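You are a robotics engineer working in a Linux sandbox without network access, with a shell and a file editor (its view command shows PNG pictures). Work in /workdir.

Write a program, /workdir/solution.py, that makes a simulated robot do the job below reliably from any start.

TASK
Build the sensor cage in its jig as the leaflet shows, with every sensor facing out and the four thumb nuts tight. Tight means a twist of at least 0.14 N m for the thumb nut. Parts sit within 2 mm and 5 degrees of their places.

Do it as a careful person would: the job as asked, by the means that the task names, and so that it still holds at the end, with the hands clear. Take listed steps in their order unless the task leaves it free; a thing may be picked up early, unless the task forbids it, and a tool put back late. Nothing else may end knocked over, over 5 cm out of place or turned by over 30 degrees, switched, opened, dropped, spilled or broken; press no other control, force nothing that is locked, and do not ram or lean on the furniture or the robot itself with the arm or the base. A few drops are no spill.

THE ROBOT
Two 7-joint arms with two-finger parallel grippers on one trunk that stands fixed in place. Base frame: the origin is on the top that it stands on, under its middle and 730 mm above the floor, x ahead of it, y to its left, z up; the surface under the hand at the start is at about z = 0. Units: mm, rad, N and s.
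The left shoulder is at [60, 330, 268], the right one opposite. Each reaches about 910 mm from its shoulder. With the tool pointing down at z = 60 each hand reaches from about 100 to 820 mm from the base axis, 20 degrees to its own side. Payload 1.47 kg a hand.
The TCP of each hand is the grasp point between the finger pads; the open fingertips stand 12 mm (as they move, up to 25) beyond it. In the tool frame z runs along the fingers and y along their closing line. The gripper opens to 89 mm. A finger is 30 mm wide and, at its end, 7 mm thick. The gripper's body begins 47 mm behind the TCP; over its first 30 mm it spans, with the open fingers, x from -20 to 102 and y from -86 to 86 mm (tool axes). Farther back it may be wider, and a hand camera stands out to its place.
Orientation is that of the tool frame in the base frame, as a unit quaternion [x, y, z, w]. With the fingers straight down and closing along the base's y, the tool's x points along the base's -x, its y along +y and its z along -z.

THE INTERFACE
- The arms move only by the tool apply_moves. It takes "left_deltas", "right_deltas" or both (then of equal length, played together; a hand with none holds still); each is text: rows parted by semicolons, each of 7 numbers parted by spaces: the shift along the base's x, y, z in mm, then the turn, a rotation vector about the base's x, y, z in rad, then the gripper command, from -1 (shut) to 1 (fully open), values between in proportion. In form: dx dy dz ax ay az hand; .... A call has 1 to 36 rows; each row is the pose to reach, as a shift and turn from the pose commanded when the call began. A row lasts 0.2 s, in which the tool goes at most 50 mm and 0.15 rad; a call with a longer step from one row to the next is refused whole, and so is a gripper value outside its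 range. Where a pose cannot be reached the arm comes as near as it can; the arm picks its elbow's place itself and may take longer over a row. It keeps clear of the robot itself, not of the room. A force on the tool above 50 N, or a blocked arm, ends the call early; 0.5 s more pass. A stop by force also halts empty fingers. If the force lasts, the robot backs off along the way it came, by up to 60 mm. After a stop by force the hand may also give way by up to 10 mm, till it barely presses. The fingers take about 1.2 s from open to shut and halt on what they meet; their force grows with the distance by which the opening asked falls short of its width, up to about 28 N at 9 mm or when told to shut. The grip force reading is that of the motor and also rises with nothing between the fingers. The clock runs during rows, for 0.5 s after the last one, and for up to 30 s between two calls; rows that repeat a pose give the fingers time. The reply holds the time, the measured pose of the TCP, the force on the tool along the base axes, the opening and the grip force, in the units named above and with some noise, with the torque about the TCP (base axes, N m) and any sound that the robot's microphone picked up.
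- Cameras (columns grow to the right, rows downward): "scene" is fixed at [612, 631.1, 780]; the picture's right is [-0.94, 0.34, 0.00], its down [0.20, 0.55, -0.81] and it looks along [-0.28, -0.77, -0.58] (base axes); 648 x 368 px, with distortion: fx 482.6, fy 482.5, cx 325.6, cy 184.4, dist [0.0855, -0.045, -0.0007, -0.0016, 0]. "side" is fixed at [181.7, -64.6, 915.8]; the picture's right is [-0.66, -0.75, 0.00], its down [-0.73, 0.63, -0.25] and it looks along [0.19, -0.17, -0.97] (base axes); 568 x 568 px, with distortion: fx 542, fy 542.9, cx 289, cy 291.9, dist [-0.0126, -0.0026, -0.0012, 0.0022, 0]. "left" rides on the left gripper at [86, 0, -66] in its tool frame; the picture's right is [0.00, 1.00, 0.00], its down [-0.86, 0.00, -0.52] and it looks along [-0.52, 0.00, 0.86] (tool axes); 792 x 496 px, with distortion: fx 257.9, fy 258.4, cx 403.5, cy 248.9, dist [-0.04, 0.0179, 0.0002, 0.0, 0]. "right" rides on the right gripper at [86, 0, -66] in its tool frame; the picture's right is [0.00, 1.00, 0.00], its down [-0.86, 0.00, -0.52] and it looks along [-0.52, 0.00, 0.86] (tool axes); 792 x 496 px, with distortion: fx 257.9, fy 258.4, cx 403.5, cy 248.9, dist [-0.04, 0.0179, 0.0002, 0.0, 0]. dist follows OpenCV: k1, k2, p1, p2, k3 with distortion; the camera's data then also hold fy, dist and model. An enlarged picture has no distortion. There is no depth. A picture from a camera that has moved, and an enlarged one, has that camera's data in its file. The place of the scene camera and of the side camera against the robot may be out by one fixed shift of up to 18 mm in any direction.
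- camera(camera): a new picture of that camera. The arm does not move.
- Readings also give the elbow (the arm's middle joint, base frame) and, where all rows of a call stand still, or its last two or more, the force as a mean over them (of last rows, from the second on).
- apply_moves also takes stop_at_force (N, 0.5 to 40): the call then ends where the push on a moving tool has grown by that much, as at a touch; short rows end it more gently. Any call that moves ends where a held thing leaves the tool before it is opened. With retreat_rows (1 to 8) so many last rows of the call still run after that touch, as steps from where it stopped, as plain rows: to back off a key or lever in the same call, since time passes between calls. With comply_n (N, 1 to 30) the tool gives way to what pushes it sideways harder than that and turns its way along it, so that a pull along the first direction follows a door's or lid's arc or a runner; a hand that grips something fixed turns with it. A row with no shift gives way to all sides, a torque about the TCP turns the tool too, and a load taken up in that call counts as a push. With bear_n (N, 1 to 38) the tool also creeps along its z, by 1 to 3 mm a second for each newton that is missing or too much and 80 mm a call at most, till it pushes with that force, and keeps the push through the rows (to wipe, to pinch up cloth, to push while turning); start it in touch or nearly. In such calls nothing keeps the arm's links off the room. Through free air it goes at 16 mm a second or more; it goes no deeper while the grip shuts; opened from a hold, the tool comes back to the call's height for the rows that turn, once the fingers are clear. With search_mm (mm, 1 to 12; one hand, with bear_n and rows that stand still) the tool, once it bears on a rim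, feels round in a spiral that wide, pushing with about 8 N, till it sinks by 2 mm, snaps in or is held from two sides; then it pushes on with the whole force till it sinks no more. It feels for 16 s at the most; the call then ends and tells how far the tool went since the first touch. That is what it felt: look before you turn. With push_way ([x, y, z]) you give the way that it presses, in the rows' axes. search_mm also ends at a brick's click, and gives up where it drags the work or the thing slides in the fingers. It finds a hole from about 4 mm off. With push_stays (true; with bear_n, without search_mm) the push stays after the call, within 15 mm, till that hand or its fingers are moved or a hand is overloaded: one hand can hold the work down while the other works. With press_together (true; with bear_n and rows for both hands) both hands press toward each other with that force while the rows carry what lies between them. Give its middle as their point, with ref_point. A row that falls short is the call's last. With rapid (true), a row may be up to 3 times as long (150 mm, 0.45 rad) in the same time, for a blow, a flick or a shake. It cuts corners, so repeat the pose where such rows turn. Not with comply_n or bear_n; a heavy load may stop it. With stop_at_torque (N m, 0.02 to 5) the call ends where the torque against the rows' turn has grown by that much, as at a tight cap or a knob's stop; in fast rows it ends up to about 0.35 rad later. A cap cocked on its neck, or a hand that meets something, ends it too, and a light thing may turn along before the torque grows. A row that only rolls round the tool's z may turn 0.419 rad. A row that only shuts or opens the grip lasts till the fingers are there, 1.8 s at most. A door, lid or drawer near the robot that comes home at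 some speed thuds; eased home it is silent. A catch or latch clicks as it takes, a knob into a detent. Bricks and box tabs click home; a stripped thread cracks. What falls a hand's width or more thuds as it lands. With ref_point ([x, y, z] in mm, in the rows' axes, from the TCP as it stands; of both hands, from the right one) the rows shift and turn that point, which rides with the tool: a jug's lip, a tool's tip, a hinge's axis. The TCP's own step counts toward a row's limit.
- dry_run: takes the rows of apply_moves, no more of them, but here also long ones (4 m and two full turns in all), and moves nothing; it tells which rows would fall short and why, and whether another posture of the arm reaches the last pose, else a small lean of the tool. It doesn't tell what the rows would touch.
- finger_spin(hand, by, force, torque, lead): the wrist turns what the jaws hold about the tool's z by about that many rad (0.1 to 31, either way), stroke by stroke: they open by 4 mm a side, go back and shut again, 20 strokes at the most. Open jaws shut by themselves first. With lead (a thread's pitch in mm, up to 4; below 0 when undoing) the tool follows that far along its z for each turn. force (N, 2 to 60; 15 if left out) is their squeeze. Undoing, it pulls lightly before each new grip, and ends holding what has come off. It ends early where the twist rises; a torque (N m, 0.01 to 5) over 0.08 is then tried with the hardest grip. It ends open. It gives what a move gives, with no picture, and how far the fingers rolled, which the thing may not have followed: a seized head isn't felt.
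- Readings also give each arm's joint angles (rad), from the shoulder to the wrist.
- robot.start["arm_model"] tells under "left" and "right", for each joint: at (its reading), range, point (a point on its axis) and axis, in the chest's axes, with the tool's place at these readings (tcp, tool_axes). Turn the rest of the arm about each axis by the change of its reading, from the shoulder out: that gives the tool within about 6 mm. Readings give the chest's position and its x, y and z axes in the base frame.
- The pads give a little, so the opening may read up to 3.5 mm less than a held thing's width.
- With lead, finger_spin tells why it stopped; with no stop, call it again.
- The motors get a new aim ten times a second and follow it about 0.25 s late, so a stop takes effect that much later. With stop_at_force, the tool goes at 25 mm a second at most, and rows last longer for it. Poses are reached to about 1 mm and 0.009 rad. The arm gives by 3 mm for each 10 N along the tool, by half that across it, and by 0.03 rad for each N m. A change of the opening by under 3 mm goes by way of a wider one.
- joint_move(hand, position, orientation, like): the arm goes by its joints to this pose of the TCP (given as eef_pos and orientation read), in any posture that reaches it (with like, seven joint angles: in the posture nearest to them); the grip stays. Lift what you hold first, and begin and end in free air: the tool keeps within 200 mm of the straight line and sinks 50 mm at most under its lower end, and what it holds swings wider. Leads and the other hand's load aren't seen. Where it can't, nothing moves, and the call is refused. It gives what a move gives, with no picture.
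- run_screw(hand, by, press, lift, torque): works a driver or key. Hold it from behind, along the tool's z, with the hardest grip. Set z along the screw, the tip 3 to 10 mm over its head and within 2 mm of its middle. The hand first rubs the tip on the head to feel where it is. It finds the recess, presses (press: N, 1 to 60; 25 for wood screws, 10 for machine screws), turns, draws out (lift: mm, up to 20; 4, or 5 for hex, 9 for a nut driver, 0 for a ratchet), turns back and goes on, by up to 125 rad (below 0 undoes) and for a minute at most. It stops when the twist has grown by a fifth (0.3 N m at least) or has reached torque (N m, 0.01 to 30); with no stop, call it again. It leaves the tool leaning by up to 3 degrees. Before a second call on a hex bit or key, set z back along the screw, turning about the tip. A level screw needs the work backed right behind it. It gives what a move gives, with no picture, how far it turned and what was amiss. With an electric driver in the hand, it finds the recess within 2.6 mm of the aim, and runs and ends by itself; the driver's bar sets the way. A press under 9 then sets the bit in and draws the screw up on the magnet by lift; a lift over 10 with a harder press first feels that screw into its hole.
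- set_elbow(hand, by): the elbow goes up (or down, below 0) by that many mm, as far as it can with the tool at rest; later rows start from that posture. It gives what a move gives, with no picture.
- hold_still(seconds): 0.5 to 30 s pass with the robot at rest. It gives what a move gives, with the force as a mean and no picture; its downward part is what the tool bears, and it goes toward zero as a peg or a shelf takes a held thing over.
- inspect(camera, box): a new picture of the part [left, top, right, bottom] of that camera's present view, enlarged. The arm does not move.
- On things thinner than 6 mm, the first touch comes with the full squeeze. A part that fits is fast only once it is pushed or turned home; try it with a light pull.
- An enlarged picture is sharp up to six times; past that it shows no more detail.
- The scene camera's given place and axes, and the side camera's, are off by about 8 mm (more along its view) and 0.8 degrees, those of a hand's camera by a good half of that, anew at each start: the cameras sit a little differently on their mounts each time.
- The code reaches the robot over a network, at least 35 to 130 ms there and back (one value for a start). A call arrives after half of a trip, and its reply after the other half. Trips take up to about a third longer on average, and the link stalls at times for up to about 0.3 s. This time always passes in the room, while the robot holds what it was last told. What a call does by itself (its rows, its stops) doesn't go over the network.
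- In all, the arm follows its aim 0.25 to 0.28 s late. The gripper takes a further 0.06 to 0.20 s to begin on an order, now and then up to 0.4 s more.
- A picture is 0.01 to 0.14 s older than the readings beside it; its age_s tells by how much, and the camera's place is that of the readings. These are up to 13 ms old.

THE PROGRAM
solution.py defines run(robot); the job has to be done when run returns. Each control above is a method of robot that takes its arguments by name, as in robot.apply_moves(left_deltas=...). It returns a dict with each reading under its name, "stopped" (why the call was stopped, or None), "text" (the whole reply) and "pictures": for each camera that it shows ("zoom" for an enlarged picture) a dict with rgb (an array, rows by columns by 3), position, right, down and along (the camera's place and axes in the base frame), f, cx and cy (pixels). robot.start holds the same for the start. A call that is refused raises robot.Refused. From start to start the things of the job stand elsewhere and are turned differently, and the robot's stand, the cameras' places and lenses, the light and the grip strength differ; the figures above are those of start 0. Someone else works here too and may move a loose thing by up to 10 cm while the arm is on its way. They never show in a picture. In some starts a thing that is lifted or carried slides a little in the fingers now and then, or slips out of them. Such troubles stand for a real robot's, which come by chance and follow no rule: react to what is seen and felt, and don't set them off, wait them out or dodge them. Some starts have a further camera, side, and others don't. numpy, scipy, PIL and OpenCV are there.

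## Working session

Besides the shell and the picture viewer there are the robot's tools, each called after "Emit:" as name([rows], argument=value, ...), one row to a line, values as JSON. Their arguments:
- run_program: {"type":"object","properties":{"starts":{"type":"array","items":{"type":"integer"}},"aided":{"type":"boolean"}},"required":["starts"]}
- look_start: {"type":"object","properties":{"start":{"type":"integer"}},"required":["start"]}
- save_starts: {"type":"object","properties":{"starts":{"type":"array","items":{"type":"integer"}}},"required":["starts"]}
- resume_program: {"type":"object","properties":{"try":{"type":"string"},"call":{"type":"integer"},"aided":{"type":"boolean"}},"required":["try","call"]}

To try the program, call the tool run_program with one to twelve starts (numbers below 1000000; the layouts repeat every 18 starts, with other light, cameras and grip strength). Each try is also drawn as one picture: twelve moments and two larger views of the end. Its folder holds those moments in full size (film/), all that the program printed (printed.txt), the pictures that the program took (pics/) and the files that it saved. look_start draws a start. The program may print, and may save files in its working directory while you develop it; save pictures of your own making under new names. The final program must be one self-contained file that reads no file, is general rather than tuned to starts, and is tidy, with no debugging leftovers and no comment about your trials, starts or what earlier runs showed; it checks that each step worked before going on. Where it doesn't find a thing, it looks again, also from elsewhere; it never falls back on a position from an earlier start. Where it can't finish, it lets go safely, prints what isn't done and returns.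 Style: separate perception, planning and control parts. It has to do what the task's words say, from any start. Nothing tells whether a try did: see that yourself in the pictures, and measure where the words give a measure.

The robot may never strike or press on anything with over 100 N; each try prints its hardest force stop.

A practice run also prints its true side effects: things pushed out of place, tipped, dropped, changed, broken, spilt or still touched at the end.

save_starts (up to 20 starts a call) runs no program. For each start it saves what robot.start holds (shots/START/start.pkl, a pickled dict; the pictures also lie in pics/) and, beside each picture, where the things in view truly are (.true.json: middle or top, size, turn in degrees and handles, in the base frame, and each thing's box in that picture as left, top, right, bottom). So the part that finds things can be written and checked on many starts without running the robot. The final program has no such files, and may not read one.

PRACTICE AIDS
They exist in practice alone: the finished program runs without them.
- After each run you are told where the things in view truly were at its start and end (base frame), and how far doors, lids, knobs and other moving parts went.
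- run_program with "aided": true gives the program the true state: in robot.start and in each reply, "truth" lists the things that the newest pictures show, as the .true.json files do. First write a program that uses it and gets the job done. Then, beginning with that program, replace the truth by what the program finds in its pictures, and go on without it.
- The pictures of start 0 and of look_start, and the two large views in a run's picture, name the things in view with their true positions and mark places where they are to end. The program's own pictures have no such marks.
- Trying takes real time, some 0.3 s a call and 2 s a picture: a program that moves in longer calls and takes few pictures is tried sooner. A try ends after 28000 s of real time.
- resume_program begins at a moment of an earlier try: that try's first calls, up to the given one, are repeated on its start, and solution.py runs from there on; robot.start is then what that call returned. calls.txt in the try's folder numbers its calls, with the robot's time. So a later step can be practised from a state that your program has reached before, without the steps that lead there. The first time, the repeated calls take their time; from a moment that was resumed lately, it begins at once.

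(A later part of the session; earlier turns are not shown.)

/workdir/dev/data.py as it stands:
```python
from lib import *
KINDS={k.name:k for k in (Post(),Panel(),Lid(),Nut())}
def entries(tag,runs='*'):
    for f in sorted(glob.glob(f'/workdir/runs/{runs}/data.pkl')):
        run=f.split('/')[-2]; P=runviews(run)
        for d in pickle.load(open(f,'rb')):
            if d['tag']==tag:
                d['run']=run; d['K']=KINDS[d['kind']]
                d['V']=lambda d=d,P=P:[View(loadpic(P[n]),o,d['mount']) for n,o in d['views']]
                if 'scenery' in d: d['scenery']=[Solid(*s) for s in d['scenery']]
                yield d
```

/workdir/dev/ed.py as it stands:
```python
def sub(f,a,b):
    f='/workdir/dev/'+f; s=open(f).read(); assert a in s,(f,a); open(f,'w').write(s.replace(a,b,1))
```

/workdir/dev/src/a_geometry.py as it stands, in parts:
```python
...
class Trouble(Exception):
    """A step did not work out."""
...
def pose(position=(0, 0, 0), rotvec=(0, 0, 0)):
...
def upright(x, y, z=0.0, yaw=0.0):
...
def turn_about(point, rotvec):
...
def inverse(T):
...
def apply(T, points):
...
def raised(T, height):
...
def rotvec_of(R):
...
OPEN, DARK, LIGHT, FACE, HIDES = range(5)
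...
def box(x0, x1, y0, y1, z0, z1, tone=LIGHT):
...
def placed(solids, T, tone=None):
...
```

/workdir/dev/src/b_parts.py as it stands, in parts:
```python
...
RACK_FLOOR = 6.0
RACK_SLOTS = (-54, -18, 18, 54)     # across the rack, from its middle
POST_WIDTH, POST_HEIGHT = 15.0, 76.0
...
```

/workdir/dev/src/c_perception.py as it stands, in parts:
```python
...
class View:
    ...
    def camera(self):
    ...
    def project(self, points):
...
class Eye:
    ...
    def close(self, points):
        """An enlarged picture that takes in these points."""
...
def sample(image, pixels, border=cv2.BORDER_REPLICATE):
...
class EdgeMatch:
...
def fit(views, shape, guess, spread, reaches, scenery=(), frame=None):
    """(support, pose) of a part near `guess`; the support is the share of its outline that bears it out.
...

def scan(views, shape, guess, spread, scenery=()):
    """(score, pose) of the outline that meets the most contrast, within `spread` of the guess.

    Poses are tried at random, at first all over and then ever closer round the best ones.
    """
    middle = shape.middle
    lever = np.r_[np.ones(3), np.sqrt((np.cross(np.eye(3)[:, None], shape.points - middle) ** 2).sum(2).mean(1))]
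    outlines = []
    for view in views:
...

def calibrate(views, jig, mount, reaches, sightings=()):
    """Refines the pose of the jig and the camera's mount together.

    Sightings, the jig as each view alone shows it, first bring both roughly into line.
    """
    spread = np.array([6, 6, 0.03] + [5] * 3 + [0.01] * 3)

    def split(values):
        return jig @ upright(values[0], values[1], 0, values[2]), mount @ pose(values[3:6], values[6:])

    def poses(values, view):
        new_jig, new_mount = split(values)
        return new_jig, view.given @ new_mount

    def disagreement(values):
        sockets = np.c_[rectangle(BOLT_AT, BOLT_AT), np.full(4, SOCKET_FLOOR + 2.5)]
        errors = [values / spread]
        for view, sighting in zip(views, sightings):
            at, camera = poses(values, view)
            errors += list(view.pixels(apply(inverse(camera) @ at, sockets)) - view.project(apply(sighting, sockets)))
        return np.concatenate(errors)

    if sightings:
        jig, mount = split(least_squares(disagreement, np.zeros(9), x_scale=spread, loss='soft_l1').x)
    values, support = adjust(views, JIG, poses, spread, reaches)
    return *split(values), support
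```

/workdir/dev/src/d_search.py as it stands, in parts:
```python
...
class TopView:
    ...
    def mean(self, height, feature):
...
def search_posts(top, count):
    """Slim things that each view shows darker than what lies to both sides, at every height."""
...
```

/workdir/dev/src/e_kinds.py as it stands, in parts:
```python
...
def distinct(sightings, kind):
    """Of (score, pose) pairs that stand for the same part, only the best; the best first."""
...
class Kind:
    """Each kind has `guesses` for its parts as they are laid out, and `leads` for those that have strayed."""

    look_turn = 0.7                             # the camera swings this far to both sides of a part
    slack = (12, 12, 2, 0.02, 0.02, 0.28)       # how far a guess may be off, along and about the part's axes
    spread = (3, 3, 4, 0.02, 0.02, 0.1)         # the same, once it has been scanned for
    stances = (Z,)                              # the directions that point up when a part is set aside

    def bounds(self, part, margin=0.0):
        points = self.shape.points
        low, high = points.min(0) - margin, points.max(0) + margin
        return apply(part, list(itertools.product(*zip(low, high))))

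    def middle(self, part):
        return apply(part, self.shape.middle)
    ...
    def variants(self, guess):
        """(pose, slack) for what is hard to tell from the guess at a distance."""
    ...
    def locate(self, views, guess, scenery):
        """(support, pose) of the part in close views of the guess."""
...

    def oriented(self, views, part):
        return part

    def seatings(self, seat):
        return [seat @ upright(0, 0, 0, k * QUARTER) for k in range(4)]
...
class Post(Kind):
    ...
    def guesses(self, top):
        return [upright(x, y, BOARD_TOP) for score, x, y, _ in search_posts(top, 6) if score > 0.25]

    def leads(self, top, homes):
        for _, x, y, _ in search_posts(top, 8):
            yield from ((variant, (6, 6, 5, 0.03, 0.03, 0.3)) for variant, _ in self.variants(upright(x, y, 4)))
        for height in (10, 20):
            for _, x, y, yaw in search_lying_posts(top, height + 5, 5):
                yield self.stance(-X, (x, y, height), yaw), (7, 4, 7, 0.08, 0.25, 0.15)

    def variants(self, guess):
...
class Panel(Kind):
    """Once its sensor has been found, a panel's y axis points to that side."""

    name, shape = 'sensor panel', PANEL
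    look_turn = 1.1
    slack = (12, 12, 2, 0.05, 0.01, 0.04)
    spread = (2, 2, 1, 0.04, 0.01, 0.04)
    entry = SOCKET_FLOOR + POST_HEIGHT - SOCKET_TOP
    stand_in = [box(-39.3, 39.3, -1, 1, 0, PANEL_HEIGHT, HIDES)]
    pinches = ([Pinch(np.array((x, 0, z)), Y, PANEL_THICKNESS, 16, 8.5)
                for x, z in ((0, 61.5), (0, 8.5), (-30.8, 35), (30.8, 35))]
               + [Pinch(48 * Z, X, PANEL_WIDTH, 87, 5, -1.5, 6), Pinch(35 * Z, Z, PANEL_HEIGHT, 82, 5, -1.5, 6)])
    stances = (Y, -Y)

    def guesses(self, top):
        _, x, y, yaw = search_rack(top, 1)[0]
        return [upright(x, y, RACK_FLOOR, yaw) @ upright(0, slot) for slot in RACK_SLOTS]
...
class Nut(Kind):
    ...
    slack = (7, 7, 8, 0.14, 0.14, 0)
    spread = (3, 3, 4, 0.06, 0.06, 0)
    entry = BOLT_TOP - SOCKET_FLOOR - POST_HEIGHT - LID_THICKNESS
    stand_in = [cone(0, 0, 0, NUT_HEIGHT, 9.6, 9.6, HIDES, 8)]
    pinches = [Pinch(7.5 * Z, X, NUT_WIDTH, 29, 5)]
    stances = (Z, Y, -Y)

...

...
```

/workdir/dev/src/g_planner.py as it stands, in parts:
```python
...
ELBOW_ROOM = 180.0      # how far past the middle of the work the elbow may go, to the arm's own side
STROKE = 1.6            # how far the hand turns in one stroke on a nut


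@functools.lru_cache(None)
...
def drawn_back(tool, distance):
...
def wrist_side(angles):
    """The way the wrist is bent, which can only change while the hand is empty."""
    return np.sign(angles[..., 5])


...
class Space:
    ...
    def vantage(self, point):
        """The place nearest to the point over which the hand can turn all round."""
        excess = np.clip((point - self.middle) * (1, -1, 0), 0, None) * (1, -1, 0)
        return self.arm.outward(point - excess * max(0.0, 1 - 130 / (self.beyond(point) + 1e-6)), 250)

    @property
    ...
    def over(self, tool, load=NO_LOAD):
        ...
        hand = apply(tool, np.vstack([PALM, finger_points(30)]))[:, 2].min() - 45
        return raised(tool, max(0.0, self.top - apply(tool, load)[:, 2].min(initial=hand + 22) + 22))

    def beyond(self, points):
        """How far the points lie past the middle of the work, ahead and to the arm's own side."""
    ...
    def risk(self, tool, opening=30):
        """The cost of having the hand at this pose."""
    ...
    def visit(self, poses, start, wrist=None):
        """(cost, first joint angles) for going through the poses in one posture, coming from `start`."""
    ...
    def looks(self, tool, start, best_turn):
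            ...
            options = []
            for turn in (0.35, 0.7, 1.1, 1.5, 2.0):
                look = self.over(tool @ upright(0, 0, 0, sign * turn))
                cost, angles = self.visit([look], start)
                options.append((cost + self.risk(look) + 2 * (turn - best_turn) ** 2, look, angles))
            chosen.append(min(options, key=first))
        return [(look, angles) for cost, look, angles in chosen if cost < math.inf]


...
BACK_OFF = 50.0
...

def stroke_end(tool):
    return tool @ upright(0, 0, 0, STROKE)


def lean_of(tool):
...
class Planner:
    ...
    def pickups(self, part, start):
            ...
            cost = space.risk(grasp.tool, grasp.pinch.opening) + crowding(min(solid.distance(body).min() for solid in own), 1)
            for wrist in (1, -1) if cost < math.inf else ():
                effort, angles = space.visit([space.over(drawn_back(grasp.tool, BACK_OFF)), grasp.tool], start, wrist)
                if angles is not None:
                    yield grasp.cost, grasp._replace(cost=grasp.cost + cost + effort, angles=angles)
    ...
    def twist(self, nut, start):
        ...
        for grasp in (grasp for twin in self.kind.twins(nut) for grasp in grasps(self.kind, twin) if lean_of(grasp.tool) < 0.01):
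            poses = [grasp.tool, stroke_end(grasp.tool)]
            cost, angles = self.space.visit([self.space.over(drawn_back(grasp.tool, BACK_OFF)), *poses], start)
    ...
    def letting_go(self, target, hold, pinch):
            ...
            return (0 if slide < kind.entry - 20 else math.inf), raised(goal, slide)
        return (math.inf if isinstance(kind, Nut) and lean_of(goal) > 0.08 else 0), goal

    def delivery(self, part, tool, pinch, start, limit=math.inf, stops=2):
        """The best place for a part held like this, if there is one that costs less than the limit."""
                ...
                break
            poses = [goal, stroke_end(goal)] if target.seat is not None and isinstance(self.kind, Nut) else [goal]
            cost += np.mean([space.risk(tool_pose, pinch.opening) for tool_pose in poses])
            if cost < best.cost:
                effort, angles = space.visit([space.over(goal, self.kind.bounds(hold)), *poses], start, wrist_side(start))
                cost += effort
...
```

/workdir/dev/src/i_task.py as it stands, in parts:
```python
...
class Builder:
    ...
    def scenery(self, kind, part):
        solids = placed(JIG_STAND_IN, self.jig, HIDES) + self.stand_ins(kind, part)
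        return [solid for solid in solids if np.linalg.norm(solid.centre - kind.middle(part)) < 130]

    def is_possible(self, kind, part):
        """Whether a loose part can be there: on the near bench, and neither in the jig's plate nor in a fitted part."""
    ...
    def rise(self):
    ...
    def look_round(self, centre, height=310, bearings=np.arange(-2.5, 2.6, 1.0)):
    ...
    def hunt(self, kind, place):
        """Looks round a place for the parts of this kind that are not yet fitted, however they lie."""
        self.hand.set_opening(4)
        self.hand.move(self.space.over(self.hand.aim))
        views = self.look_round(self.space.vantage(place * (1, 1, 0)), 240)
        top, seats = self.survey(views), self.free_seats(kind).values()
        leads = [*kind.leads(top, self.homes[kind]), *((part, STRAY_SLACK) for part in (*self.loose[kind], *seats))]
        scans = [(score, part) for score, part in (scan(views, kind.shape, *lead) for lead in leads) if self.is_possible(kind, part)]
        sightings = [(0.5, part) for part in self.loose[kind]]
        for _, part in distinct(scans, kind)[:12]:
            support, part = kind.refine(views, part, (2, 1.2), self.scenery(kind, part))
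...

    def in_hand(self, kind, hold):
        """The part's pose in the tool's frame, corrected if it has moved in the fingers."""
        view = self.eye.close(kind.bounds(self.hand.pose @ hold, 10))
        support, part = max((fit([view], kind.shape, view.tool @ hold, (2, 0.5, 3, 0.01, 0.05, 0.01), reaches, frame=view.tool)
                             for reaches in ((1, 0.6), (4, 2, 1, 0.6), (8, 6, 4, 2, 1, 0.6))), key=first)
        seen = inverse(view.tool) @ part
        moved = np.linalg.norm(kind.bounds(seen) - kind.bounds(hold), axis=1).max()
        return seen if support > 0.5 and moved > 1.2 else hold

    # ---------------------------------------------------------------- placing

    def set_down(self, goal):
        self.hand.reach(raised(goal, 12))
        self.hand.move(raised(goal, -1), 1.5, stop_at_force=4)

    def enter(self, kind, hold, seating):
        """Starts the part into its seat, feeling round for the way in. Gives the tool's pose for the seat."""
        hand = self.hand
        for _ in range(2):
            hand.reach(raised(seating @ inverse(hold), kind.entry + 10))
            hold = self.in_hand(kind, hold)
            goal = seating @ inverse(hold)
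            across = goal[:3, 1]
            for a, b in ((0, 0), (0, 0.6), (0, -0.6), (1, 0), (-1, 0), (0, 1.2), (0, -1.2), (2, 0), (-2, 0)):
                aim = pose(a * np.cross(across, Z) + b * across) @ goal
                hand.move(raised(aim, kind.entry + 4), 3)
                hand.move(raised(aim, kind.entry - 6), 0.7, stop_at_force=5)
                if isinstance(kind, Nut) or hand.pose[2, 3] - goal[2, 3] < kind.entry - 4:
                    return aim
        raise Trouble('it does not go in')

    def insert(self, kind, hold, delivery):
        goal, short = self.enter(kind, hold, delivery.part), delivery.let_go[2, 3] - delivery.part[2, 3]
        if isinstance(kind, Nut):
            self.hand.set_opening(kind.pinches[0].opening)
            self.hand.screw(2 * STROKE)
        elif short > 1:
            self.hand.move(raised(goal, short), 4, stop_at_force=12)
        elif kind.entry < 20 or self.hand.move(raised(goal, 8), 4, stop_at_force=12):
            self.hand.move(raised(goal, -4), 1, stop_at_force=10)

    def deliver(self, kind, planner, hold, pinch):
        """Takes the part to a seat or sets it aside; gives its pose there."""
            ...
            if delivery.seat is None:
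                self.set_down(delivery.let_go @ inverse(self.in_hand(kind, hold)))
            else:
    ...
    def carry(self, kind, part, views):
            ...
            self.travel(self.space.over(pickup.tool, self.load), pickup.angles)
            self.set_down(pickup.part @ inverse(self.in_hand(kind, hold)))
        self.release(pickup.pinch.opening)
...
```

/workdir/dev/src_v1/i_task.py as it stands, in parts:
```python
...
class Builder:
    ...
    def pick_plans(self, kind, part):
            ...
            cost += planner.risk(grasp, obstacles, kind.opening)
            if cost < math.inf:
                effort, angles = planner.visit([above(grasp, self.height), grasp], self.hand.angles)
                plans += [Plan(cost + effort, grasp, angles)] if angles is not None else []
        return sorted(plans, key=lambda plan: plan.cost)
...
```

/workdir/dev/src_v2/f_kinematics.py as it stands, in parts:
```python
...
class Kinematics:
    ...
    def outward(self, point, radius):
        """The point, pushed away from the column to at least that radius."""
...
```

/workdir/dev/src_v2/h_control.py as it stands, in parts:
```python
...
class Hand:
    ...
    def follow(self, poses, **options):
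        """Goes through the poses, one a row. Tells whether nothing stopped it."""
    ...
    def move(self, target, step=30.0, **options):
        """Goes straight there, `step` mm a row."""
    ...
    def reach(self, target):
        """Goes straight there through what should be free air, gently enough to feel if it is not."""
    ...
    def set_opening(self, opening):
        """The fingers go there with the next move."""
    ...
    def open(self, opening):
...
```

View /workdir/dev/v.png

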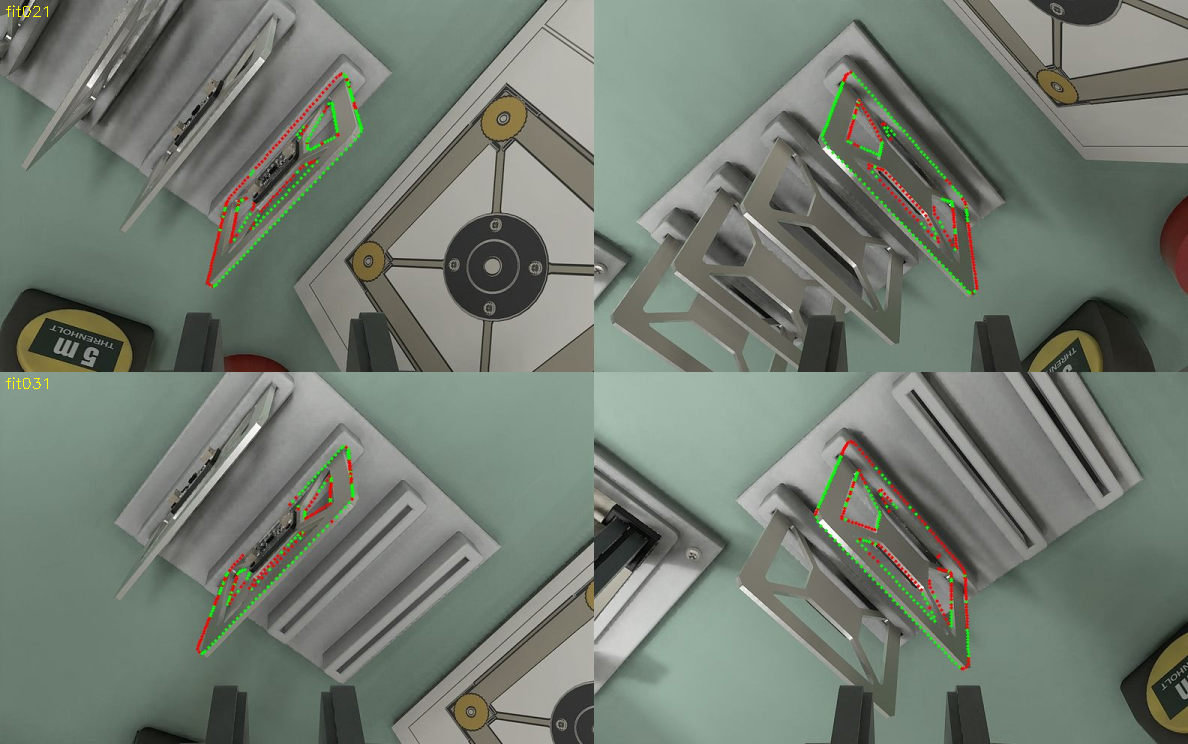

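```bash
cd /workdir/dev; python - <<'E'
from ed import sub
c='src/c_perception.py'
s=open(c).read(); a=s.index('def scan('); b=s.index('def calibrate')
s=s[:a]+'''def scan(views, shape, guess, slack, scenery=(), frame=None):
    """(score, pose) of the outline that meets the most contrast, within `slack` of the guess.

    Poses are tried at random, at first all over and then ever closer round the best ones.
    """
    frame = guess @ pose(shape.middle) if frame is None else frame
    in_frame = inverse(frame) @ guess
    points = apply(in_frame, shape.points)
    lever = np.r_[np.ones(3), np.sqrt((np.cross(np.eye(3)[:, None], points) ** 2).sum(2).mean(1))]
    outlines = []
    for view in views:
        seen, across, sign = shape.outline(guess, view.camera[:3, 3], [*view.fingers, *scenery])
        pixels = view.project(apply(frame, points[seen]))
        inside = np.flatnonzero(((pixels > 0) & (pixels < view.size)).all(1))
        chosen = inside[::len(inside) * len(views) // 300 + 1]
        if len(chosen):
            ways = np.stack([across[chosen], shape.tangents[seen[chosen]]]) @ in_frame[:3, :3].T
            outlines.append((view, inverse(view.camera) @ frame, points[seen[chosen]], ways, sign[chosen]))

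    def evidence(trials, step):
        total, count = np.zeros(len(trials)), 20
        turned = Rotation.from_rotvec(trials[:, 3:]).as_matrix()
        for view, in_camera, outline, ways, sign in outlines:
            probes = (outline + np.multiply.outer((-step, step), ways)).reshape(-1, 3).astype(np.float32)
            local = probes @ (in_camera[:3, :3] @ turned).astype(np.float32).transpose(0, 2, 1)
            local += apply(in_camera, trials[:, None, :3])
            before, after = np.split(sample(view.tones, view.pixels(local)), 2, axis=1)
            over, along = np.split(after - before, 2, axis=1)
            third = np.full(3, 1 / 3, np.float32)
            over = np.where(sign != 0, sign * (over @ third), np.abs(over) @ third)
            total += (np.clip(over, -1, 1) - np.clip(np.abs(along) @ third, 0, 1)).sum(1)
            count += len(outline)
        return total / count

    random, slack = np.random.default_rng(0), np.asarray(slack, float)
    trials = random.uniform(-1, 1, (int(min(3000, 60 + 2 * np.prod(1 + slack * lever / 1.6))), 6)) * slack
    for step, keep in ((1.6, 40), (1.4, 30), (1.2, 20), (1.0, 12), (0.8, 8), (0.7, 6)):
        best = trials[np.argsort(-evidence(trials, step))[:keep]]
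        near = np.repeat(best, 8, 0) + random.normal(size=(8 * len(best), 6)) * np.minimum(slack / 2, (step - 0.4) / lever)
        trials = np.vstack([best, near])
    scores = evidence(trials, step)
    values = trials[scores.argmax()]
    return float(scores.max()), frame @ pose(values[:3], values[3:]) @ in_frame


'''+s[b:]
open(c,'w').write(s)
k='src/e_kinds.py'
sub(k,'''    def oriented(self, views, part):
        return part

''','''    def in_fingers(self, view, hold):
        """(support, pose in the tool's frame) of a held part, which may have slid and turned between the pads."""
        def settle(start, reaches):
            return fit([view], self.shape, start, (2, 0.5, 3, 0.01, 0.05, 0.01), reaches, frame=frame)

        part, frame = view.tool @ hold, view.tool @ pose(18 * Z)
        fits = [settle(part, reaches) for reaches in ((1, 0.6), (4, 2, 1, 0.6))]
        for fall in np.arange(0, self.slide, 8):
            slid = scan([view], self.shape, raised(part, -fall), (8, 0, 5, 0, 0.25, 0), frame=frame)[1]
            support, slid = settle(slid, (2, 1, 0.6))
            fits.append((support - 0.08, slid))
        support, part = max(fits, key=first)
        return support, inverse(view.tool) @ part

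    def cover(self, part):
        """What may hide some of the part where it stands."""
        return []

    def oriented(self, views, part):
        return part

''')
sub(k,"    stances = (Z,)                              #","    slide = 30                                  # how far it can slide in the fingers and still be held\n    stances = (Z,)                              #")
sub(k,'''    def oriented(self, views, part):
        return part if''','''    def cover(self, part):
        return placed([box(-46, 46, -6, 6, -5, RAIL_HEIGHT, HIDES)], part) if part[2, 2] > 0.7 else []

    def oriented(self, views, part):
        return part if''')
sub(k,"    spread = (2, 2, 1, 0.04, 0.01, 0.04)\n","    spread = (2, 2, 1, 0.04, 0.01, 0.04)\n    slide = 20\n")
sub(k,"    spread = (3, 3, 4, 0.06, 0.06, 0)\n","    spread = (3, 3, 4, 0.06, 0.06, 0)\n    slide = 10\n")
sub(k,"""            yield from ((variant, (6, 6, 5, 0.03, 0.03, 0.3)) for variant, _ in self.variants(upright(x, y, 4)))
""","""            for (variant, _), tilt in itertools.product(self.variants(upright(x, y, 4)), (0.03, 0.25)):
                yield variant, (7, 7, 5, tilt, tilt, 0.3)
""")
sub(k,"search_posts(top, 8)","search_posts(top, 6)")
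sub('src/b_parts.py',"RACK_SLOTS =","RAIL_HEIGHT = 14.0      # above the floor of the rack\nRACK_SLOTS =")

g='src/g_planner.py'
sub(g,'''STROKE = 1.6            # how far the hand turns in one stroke on a nut
''','''STROKE = 1.6            # how far the hand turns in one stroke on a nut
FIRST_TURN = 0.5        # how far it turns a nut to start it on its thread
''')
sub(g,'''    """The way the wrist is bent, which can only change while the hand is empty."""''','''    """The way the wrist is bent. It is +1 for carrying, as it can only change while the hand is empty."""''')
sub(g,'''        """The place nearest to the point over which the hand can turn all round."""
        excess = np.clip((point - self.middle) * (1, -1, 0), 0, None) * (1, -1, 0)
        return self.arm.outward(point - excess * max(0.0, 1 - 130 / (self.beyond(point) + 1e-6)), 250)
''','''        """A place near the point over which the hand can turn all round."""
        bearing, radius = np.clip(self.arm.bearing(point), -1.2, 1.1), np.linalg.norm((point - self.arm.shoulder)[:2])
        point = self.arm.shoulder * (1, 1, 0) + np.clip(radius, 250, 560) * upright(0, 0, 0, bearing)[:3, 0]
        excess = np.clip((point - self.middle) * (1, -1, 0), 0, None) * (1, -1, 0)
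        return self.arm.outward(point - excess * max(0.0, 1 - 130 / (self.beyond(point) + 1e-6)), 250)
''')
sub(g,"min(initial=hand + 22) + 22))","min(initial=hand + 35) + 35))")
sub(g,'''            for turn in (0.35, 0.7, 1.1, 1.5, 2.0):
                look = self.over(tool @ upright(0, 0, 0, sign * turn))
                cost, angles = self.visit([look], start)
                options.append((cost + self.risk(look) + 2 * (turn - best_turn) ** 2, look, angles))
''','''            for turn, back in itertools.product((0.1, 0.35, 0.7, 1.1, 1.5, 2.0), (0, 80)):
                look = self.over(drawn_back(tool, back) @ upright(0, 0, 0, sign * turn))
                cost, angles = self.visit([look], start, 1)
                options.append((cost + self.risk(look) + 2 * (turn - best_turn) ** 2 + back / 80, look, angles))
''')
sub(g,'''            for wrist in (1, -1) if cost < math.inf else ():
                effort, angles = space.visit([space.over(drawn_back(grasp.tool, BACK_OFF)), grasp.tool], start, wrist)
''','''            if cost < math.inf:
                effort, angles = space.visit([space.over(drawn_back(grasp.tool, BACK_OFF)), grasp.tool], start, 1)
''')
sub(g,'''def stroke_end(tool):
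    return tool @ upright(0, 0, 0, STROKE)
''','''def wound(tool, nut, angle):
    """The pose of the tool after it has turned a nut clockwise."""
    return turn_about(nut[:3, 3], -angle * Z) @ tool
''')
sub(g,"poses = [grasp.tool, stroke_end(grasp.tool)]","poses = [grasp.tool, wound(grasp.tool, nut, STROKE)]")
sub(g,"        return (math.inf if isinstance(kind, Nut) and lean_of(goal) > 0.08 else 0), goal\n","        return 0.0, goal\n")
sub(g,"poses = [goal, stroke_end(goal)] if target.seat is not None and isinstance(self.kind, Nut) else [goal]","is_started = target.seat is not None and isinstance(self.kind, Nut)\n            poses = [goal, wound(goal, target.part, FIRST_TURN)] if is_started else [goal]")
sub(g,"*poses], start, wrist_side(start))","*poses], start, 1)")

t='src/i_task.py'
sub(t,'''        return [solid for solid in solids if np.linalg.norm(solid.centre - kind.middle(part)) < 130]''','''        return [solid for solid in solids if np.linalg.norm(solid.centre - kind.middle(part)) < 130] + kind.cover(part)''')
sub(t,'''        self.hand.set_opening(4)
        self.hand.move(self.space.over(self.hand.aim))
        views = self.look_round(self.space.vantage(place * (1, 1, 0)), 240)
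''','''        self.hand.move(raised(self.hand.aim, max(0.0, 240 - self.hand.aim[2, 3])))
        self.hand.open(4)
        views = self.look_round(self.space.vantage(place), 240)
''')
sub(t,'''        scans = [(score, part) for score, part in (scan(views, kind.shape, *lead) for lead in leads) if self.is_possible(kind, part)]
''','''        scans = [scan(views, kind.shape, guess, slack, kind.cover(guess)) for guess, slack in leads]
''')
sub(t,"in distinct(scans, kind)[:12]:","in distinct([found for found in scans if self.is_possible(kind, found[1])], kind)[:12]:")
s=open(t).read(); a=s.index('    def in_hand('); b=s.index('    def deliver(')
s=s[:a]+'''    def in_hand(self, kind, hold):
        """The part's pose in the tool's frame, corrected if it has moved in the fingers."""
        part = self.hand.pose @ hold
        view = self.eye.close(np.vstack([kind.bounds(part, 10), kind.bounds(raised(part, -kind.slide))]))
        support, seen = kind.in_fingers(view, hold)
        if support > 0.5 and np.linalg.norm(kind.bounds(seen) - kind.bounds(hold), axis=1).max() > 1.5:
            hold = seen
        self.load = kind.bounds(hold)
        return hold

    # ---------------------------------------------------------------- placing

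    def set_down(self, kind, hold, part):
        goal = part @ inverse(self.in_hand(kind, hold))
        self.hand.move(raised(goal, 15), 10, stop_at_force=4)
        self.hand.move(raised(goal, -1), 1.5, stop_at_force=4)

    def enter(self, kind, goal):
        """Feels round for the way into the seat. Gives the goal of the tool as corrected by that, or None."""
        hand, across = self.hand, goal[:3, 1]
        hand.move(raised(goal, self.hand.aim[2, 3] - goal[2, 3]))
        hand.reach(raised(goal, kind.entry + 6))
        for a, b in ((0, 0), (0, 0.6), (0, -0.6), (1, 0), (-1, 0), (0, 1.2), (0, -1.2), (2, 0), (-2, 0)):
            aim = pose(a * np.cross(across, Z) + b * across) @ goal
            hand.move(raised(aim, kind.entry + 4), 3)
            hand.move(raised(aim, kind.entry - 6), 0.7, stop_at_force=kind.touch)
            if hand.pose[2, 3] - goal[2, 3] < kind.entry - kind.way_in:
                return aim
        return None

    def push_home(self, kind, goal, delivery):
        """Takes a part that has entered its seat as far as the hand is to take it. Tells whether it got there."""
        hand, short = self.hand, delivery.let_go[2, 3] - delivery.part[2, 3]
        if isinstance(kind, Nut):
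            hand.follow([wound(hand.aim, delivery.part, angle) for angle in np.linspace(0, FIRST_TURN, 7)])
            return True
        if short > 1:
            return hand.move(raised(goal, short), 4, stop_at_force=12)
        if kind.entry < 20 or hand.move(raised(goal, 8), 4, stop_at_force=12):
            hand.move(raised(goal, -4), 1, stop_at_force=10)
        return hand.pose[2, 3] - goal[2, 3] < 3

    def insert(self, kind, hold, delivery):
        for _ in range(2):
            hold = self.in_hand(kind, hold)
            self.rise()
            goal = self.enter(kind, delivery.part @ inverse(hold))
            if goal is not None and self.push_home(kind, goal, delivery):
                return
            self.rise()
        raise Trouble('it does not go in')

'''+s[b:]
open(t,'w').write(s)
sub(t,"self.set_down(delivery.let_go @ inverse(self.in_hand(kind, hold)))","self.set_down(kind, hold, delivery.let_go)")
sub(t,"self.set_down(pickup.part @ inverse(self.in_hand(kind, hold)))","self.set_down(kind, hold, pickup.part)")
sub(t,"stop_at_force=kind.touch","stop_at_force=5")
sub(k,"    stances = (Z,)                              #","    way_in = 4.0                                # how far it goes past the mouth of its seat once it has found it\n    stances = (Z,)                              #")
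sub(k,"    slide = 10\n","    slide, way_in = 10, -2.0\n")
E
cat > t1.py <<'E'
from data import *
for i,d in enumerate(entries('hold','018*')):
    if i>44: break
    v=d['V']()[0]; K=d['K']; t=time.time(); s,h=K.in_fingers(v,d['hold']); m=np.linalg.norm(K.bounds(h)-K.bounds(d['hold']),axis=1).max()
    print(i,d['kind'][:6],f'{s:.2f} {m:.1f}',*([K.middle(h)-K.middle(d['hold']),np.degrees(rotvec_of(h@inverse(d['hold'])))] if m>2.5 else []),f'{time.time()-t:.0f}s',end=' | ')
E
cat > t2.py <<'E'
from data import *
for d in entries('locate','018_start121'):
    if d['kind']!='sensor panel': continue
    K=d['K']; s,T=K.locate(d['V'](),d['guess'],d['scenery']+K.cover(d['guess'])); print(f"{d['support']:.2f} -> {s:.2f}",K.middle(T),T[:3,2])
E
(OMP_NUM_THREADS=1 python t1.py > /tmp/f1.txt 2>&1 &  OMP_NUM_THREADS=1 python t2.py > /tmp/f2.txt 2>&1; OMP_NUM_THREADS=1 python fake.py 13 12 8 10 4 >> /tmp/f2.txt 2>&1;  wait); cat /tmp/f1.txt /tmp/f2.txt
```

```text
0 corner 0.84 25.9 [-1.28  0.08 25.73] [-0.01 -1.13 -0.01] 2s | 1 corner 0.79 28.7 [-6.61 -0.18 24.24] [  0.23 -11.14  -0.04] 2s | 2 corner 0.95 1.5 2s | 3 corner 0.95 0.9 2s | 4 corner 0.93 1.5 2s | 5 corner 0.97 1.7 2s | 6 corner 0.69 3.7 [ 3.15  0.17 -1.55] [ 0.26  0.67 -0.06] 2s | 7 corner 0.91 0.6 2s | 8 corner 0.93 1.5 2s | 9 corner 0.92 0.7 2s | 10 corner 0.96 1.5 2s | 11 corner 0.96 0.9 2s | 12 corner 0.95 1.6 2s | 13 corner 0.95 0.9 2s | 14 corner 0.96 1.2 2s | 15 corner 0.96 1.3 2s | 16 corner 0.96 1.1 2s | 17 corner 0.97 1.3 2s | 18 sensor 0.91 0.7 1s | 19 sensor 0.99 0.9 1s | 20 sensor 0.97 0.3 1s | 21 sensor 0.99 0.3 1s | 22 sensor 0.95 0.6 0s | 23 sensor 0.93 0.5 1s | 24 sensor 0.92 12.8 [-7.33 -0.06  1.35] [ 0.02 -5.92 -0.01] 1s | 25 sensor 0.91 0.2 0s | 26 slip r 0.78 0.8 2s | 27 slip r 0.79 0.8 2s | 28 thumb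  0.97 0.6 0s | 29 thumb  0.92 0.4 0s | 30 thumb  0.97 0.2 0s | 31 thumb  0.98 0.3 0s | 32 thumb  0.98 0.4 0s | 33 thumb  0.95 0.4 0s | 34 thumb  0.96 0.5 0s | 35 thumb  0.94 0.4 0s | 36 thumb  0.96 0.2 0s | 37 thumb  0.98 0.3 0s | 38 thumb  0.91 0.3 0s | 39 thumb  0.90 0.3 0s | 40 thumb  0.92 0.7 0s | 41 thumb  0.93 0.7 0s | 42 thumb  0.97 0.2 0s | 43 thumb  0.94 0.2 0s | 44 thumb  0.89 0.4 0s | 0.54 -> 0.77 [ 441.87 -483.88   41.71] [-0.03  0.01  1.  ]
0.76 -> 0.73 [ 280.33 -349.93   50.81] [-0.  0.  1.]
0.55 -> 0.79 [ 406.01 -479.74   42.07] [0. 0. 1.]
0.76 -> 0.77 [ 236.84 -306.49   50.95] [-0.  0.  1.]
0.50 -> 0.57 [ 368.09 -476.54   39.28] [-0.05  0.01  1.  ]
0.78 -> 0.72 [ 235.37 -393.73   50.96] [-0.01  0.01  1.  ]
0.73 -> 0.81 [ 333.74 -471.43   41.74] [-0.05  0.    1.  ]
0.78 -> 0.76 [ 191.63 -348.9    50.57] [0. 0. 1.]
13 | 3.3L 3.4L 4.9L 4.7L | 2.2 3.8L 7.3L 10.8LL | 4.6Lhh | 2.5 9.0LLhh 3.2 5.4L 64s
12 | 1.3 1.6 3.6L 3.8L | 4.7 5.3L 6.5 9.7L | 7.0LL | 2.2 3.1 4.3L 7.1LL 46s
8 | 1.3 1.5 2.6 2.3 | 3.0 2.5 3.7 5.0 | 4.6L | 1.8 9.9L 4.6L 2.1 39s
10 | 1.1 1.3 2.5 2.3 | 1.7 2.5 5.0 7.6 | 5.4L | 2.2 2.7 7.6LL 8.0 30s
4 | 1.5 1.4 1.6 1.9h | 1.1 1.8 3.2 6.5 | 4.6L | 4.2 4.3 2.7 8.5LL 26s
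```

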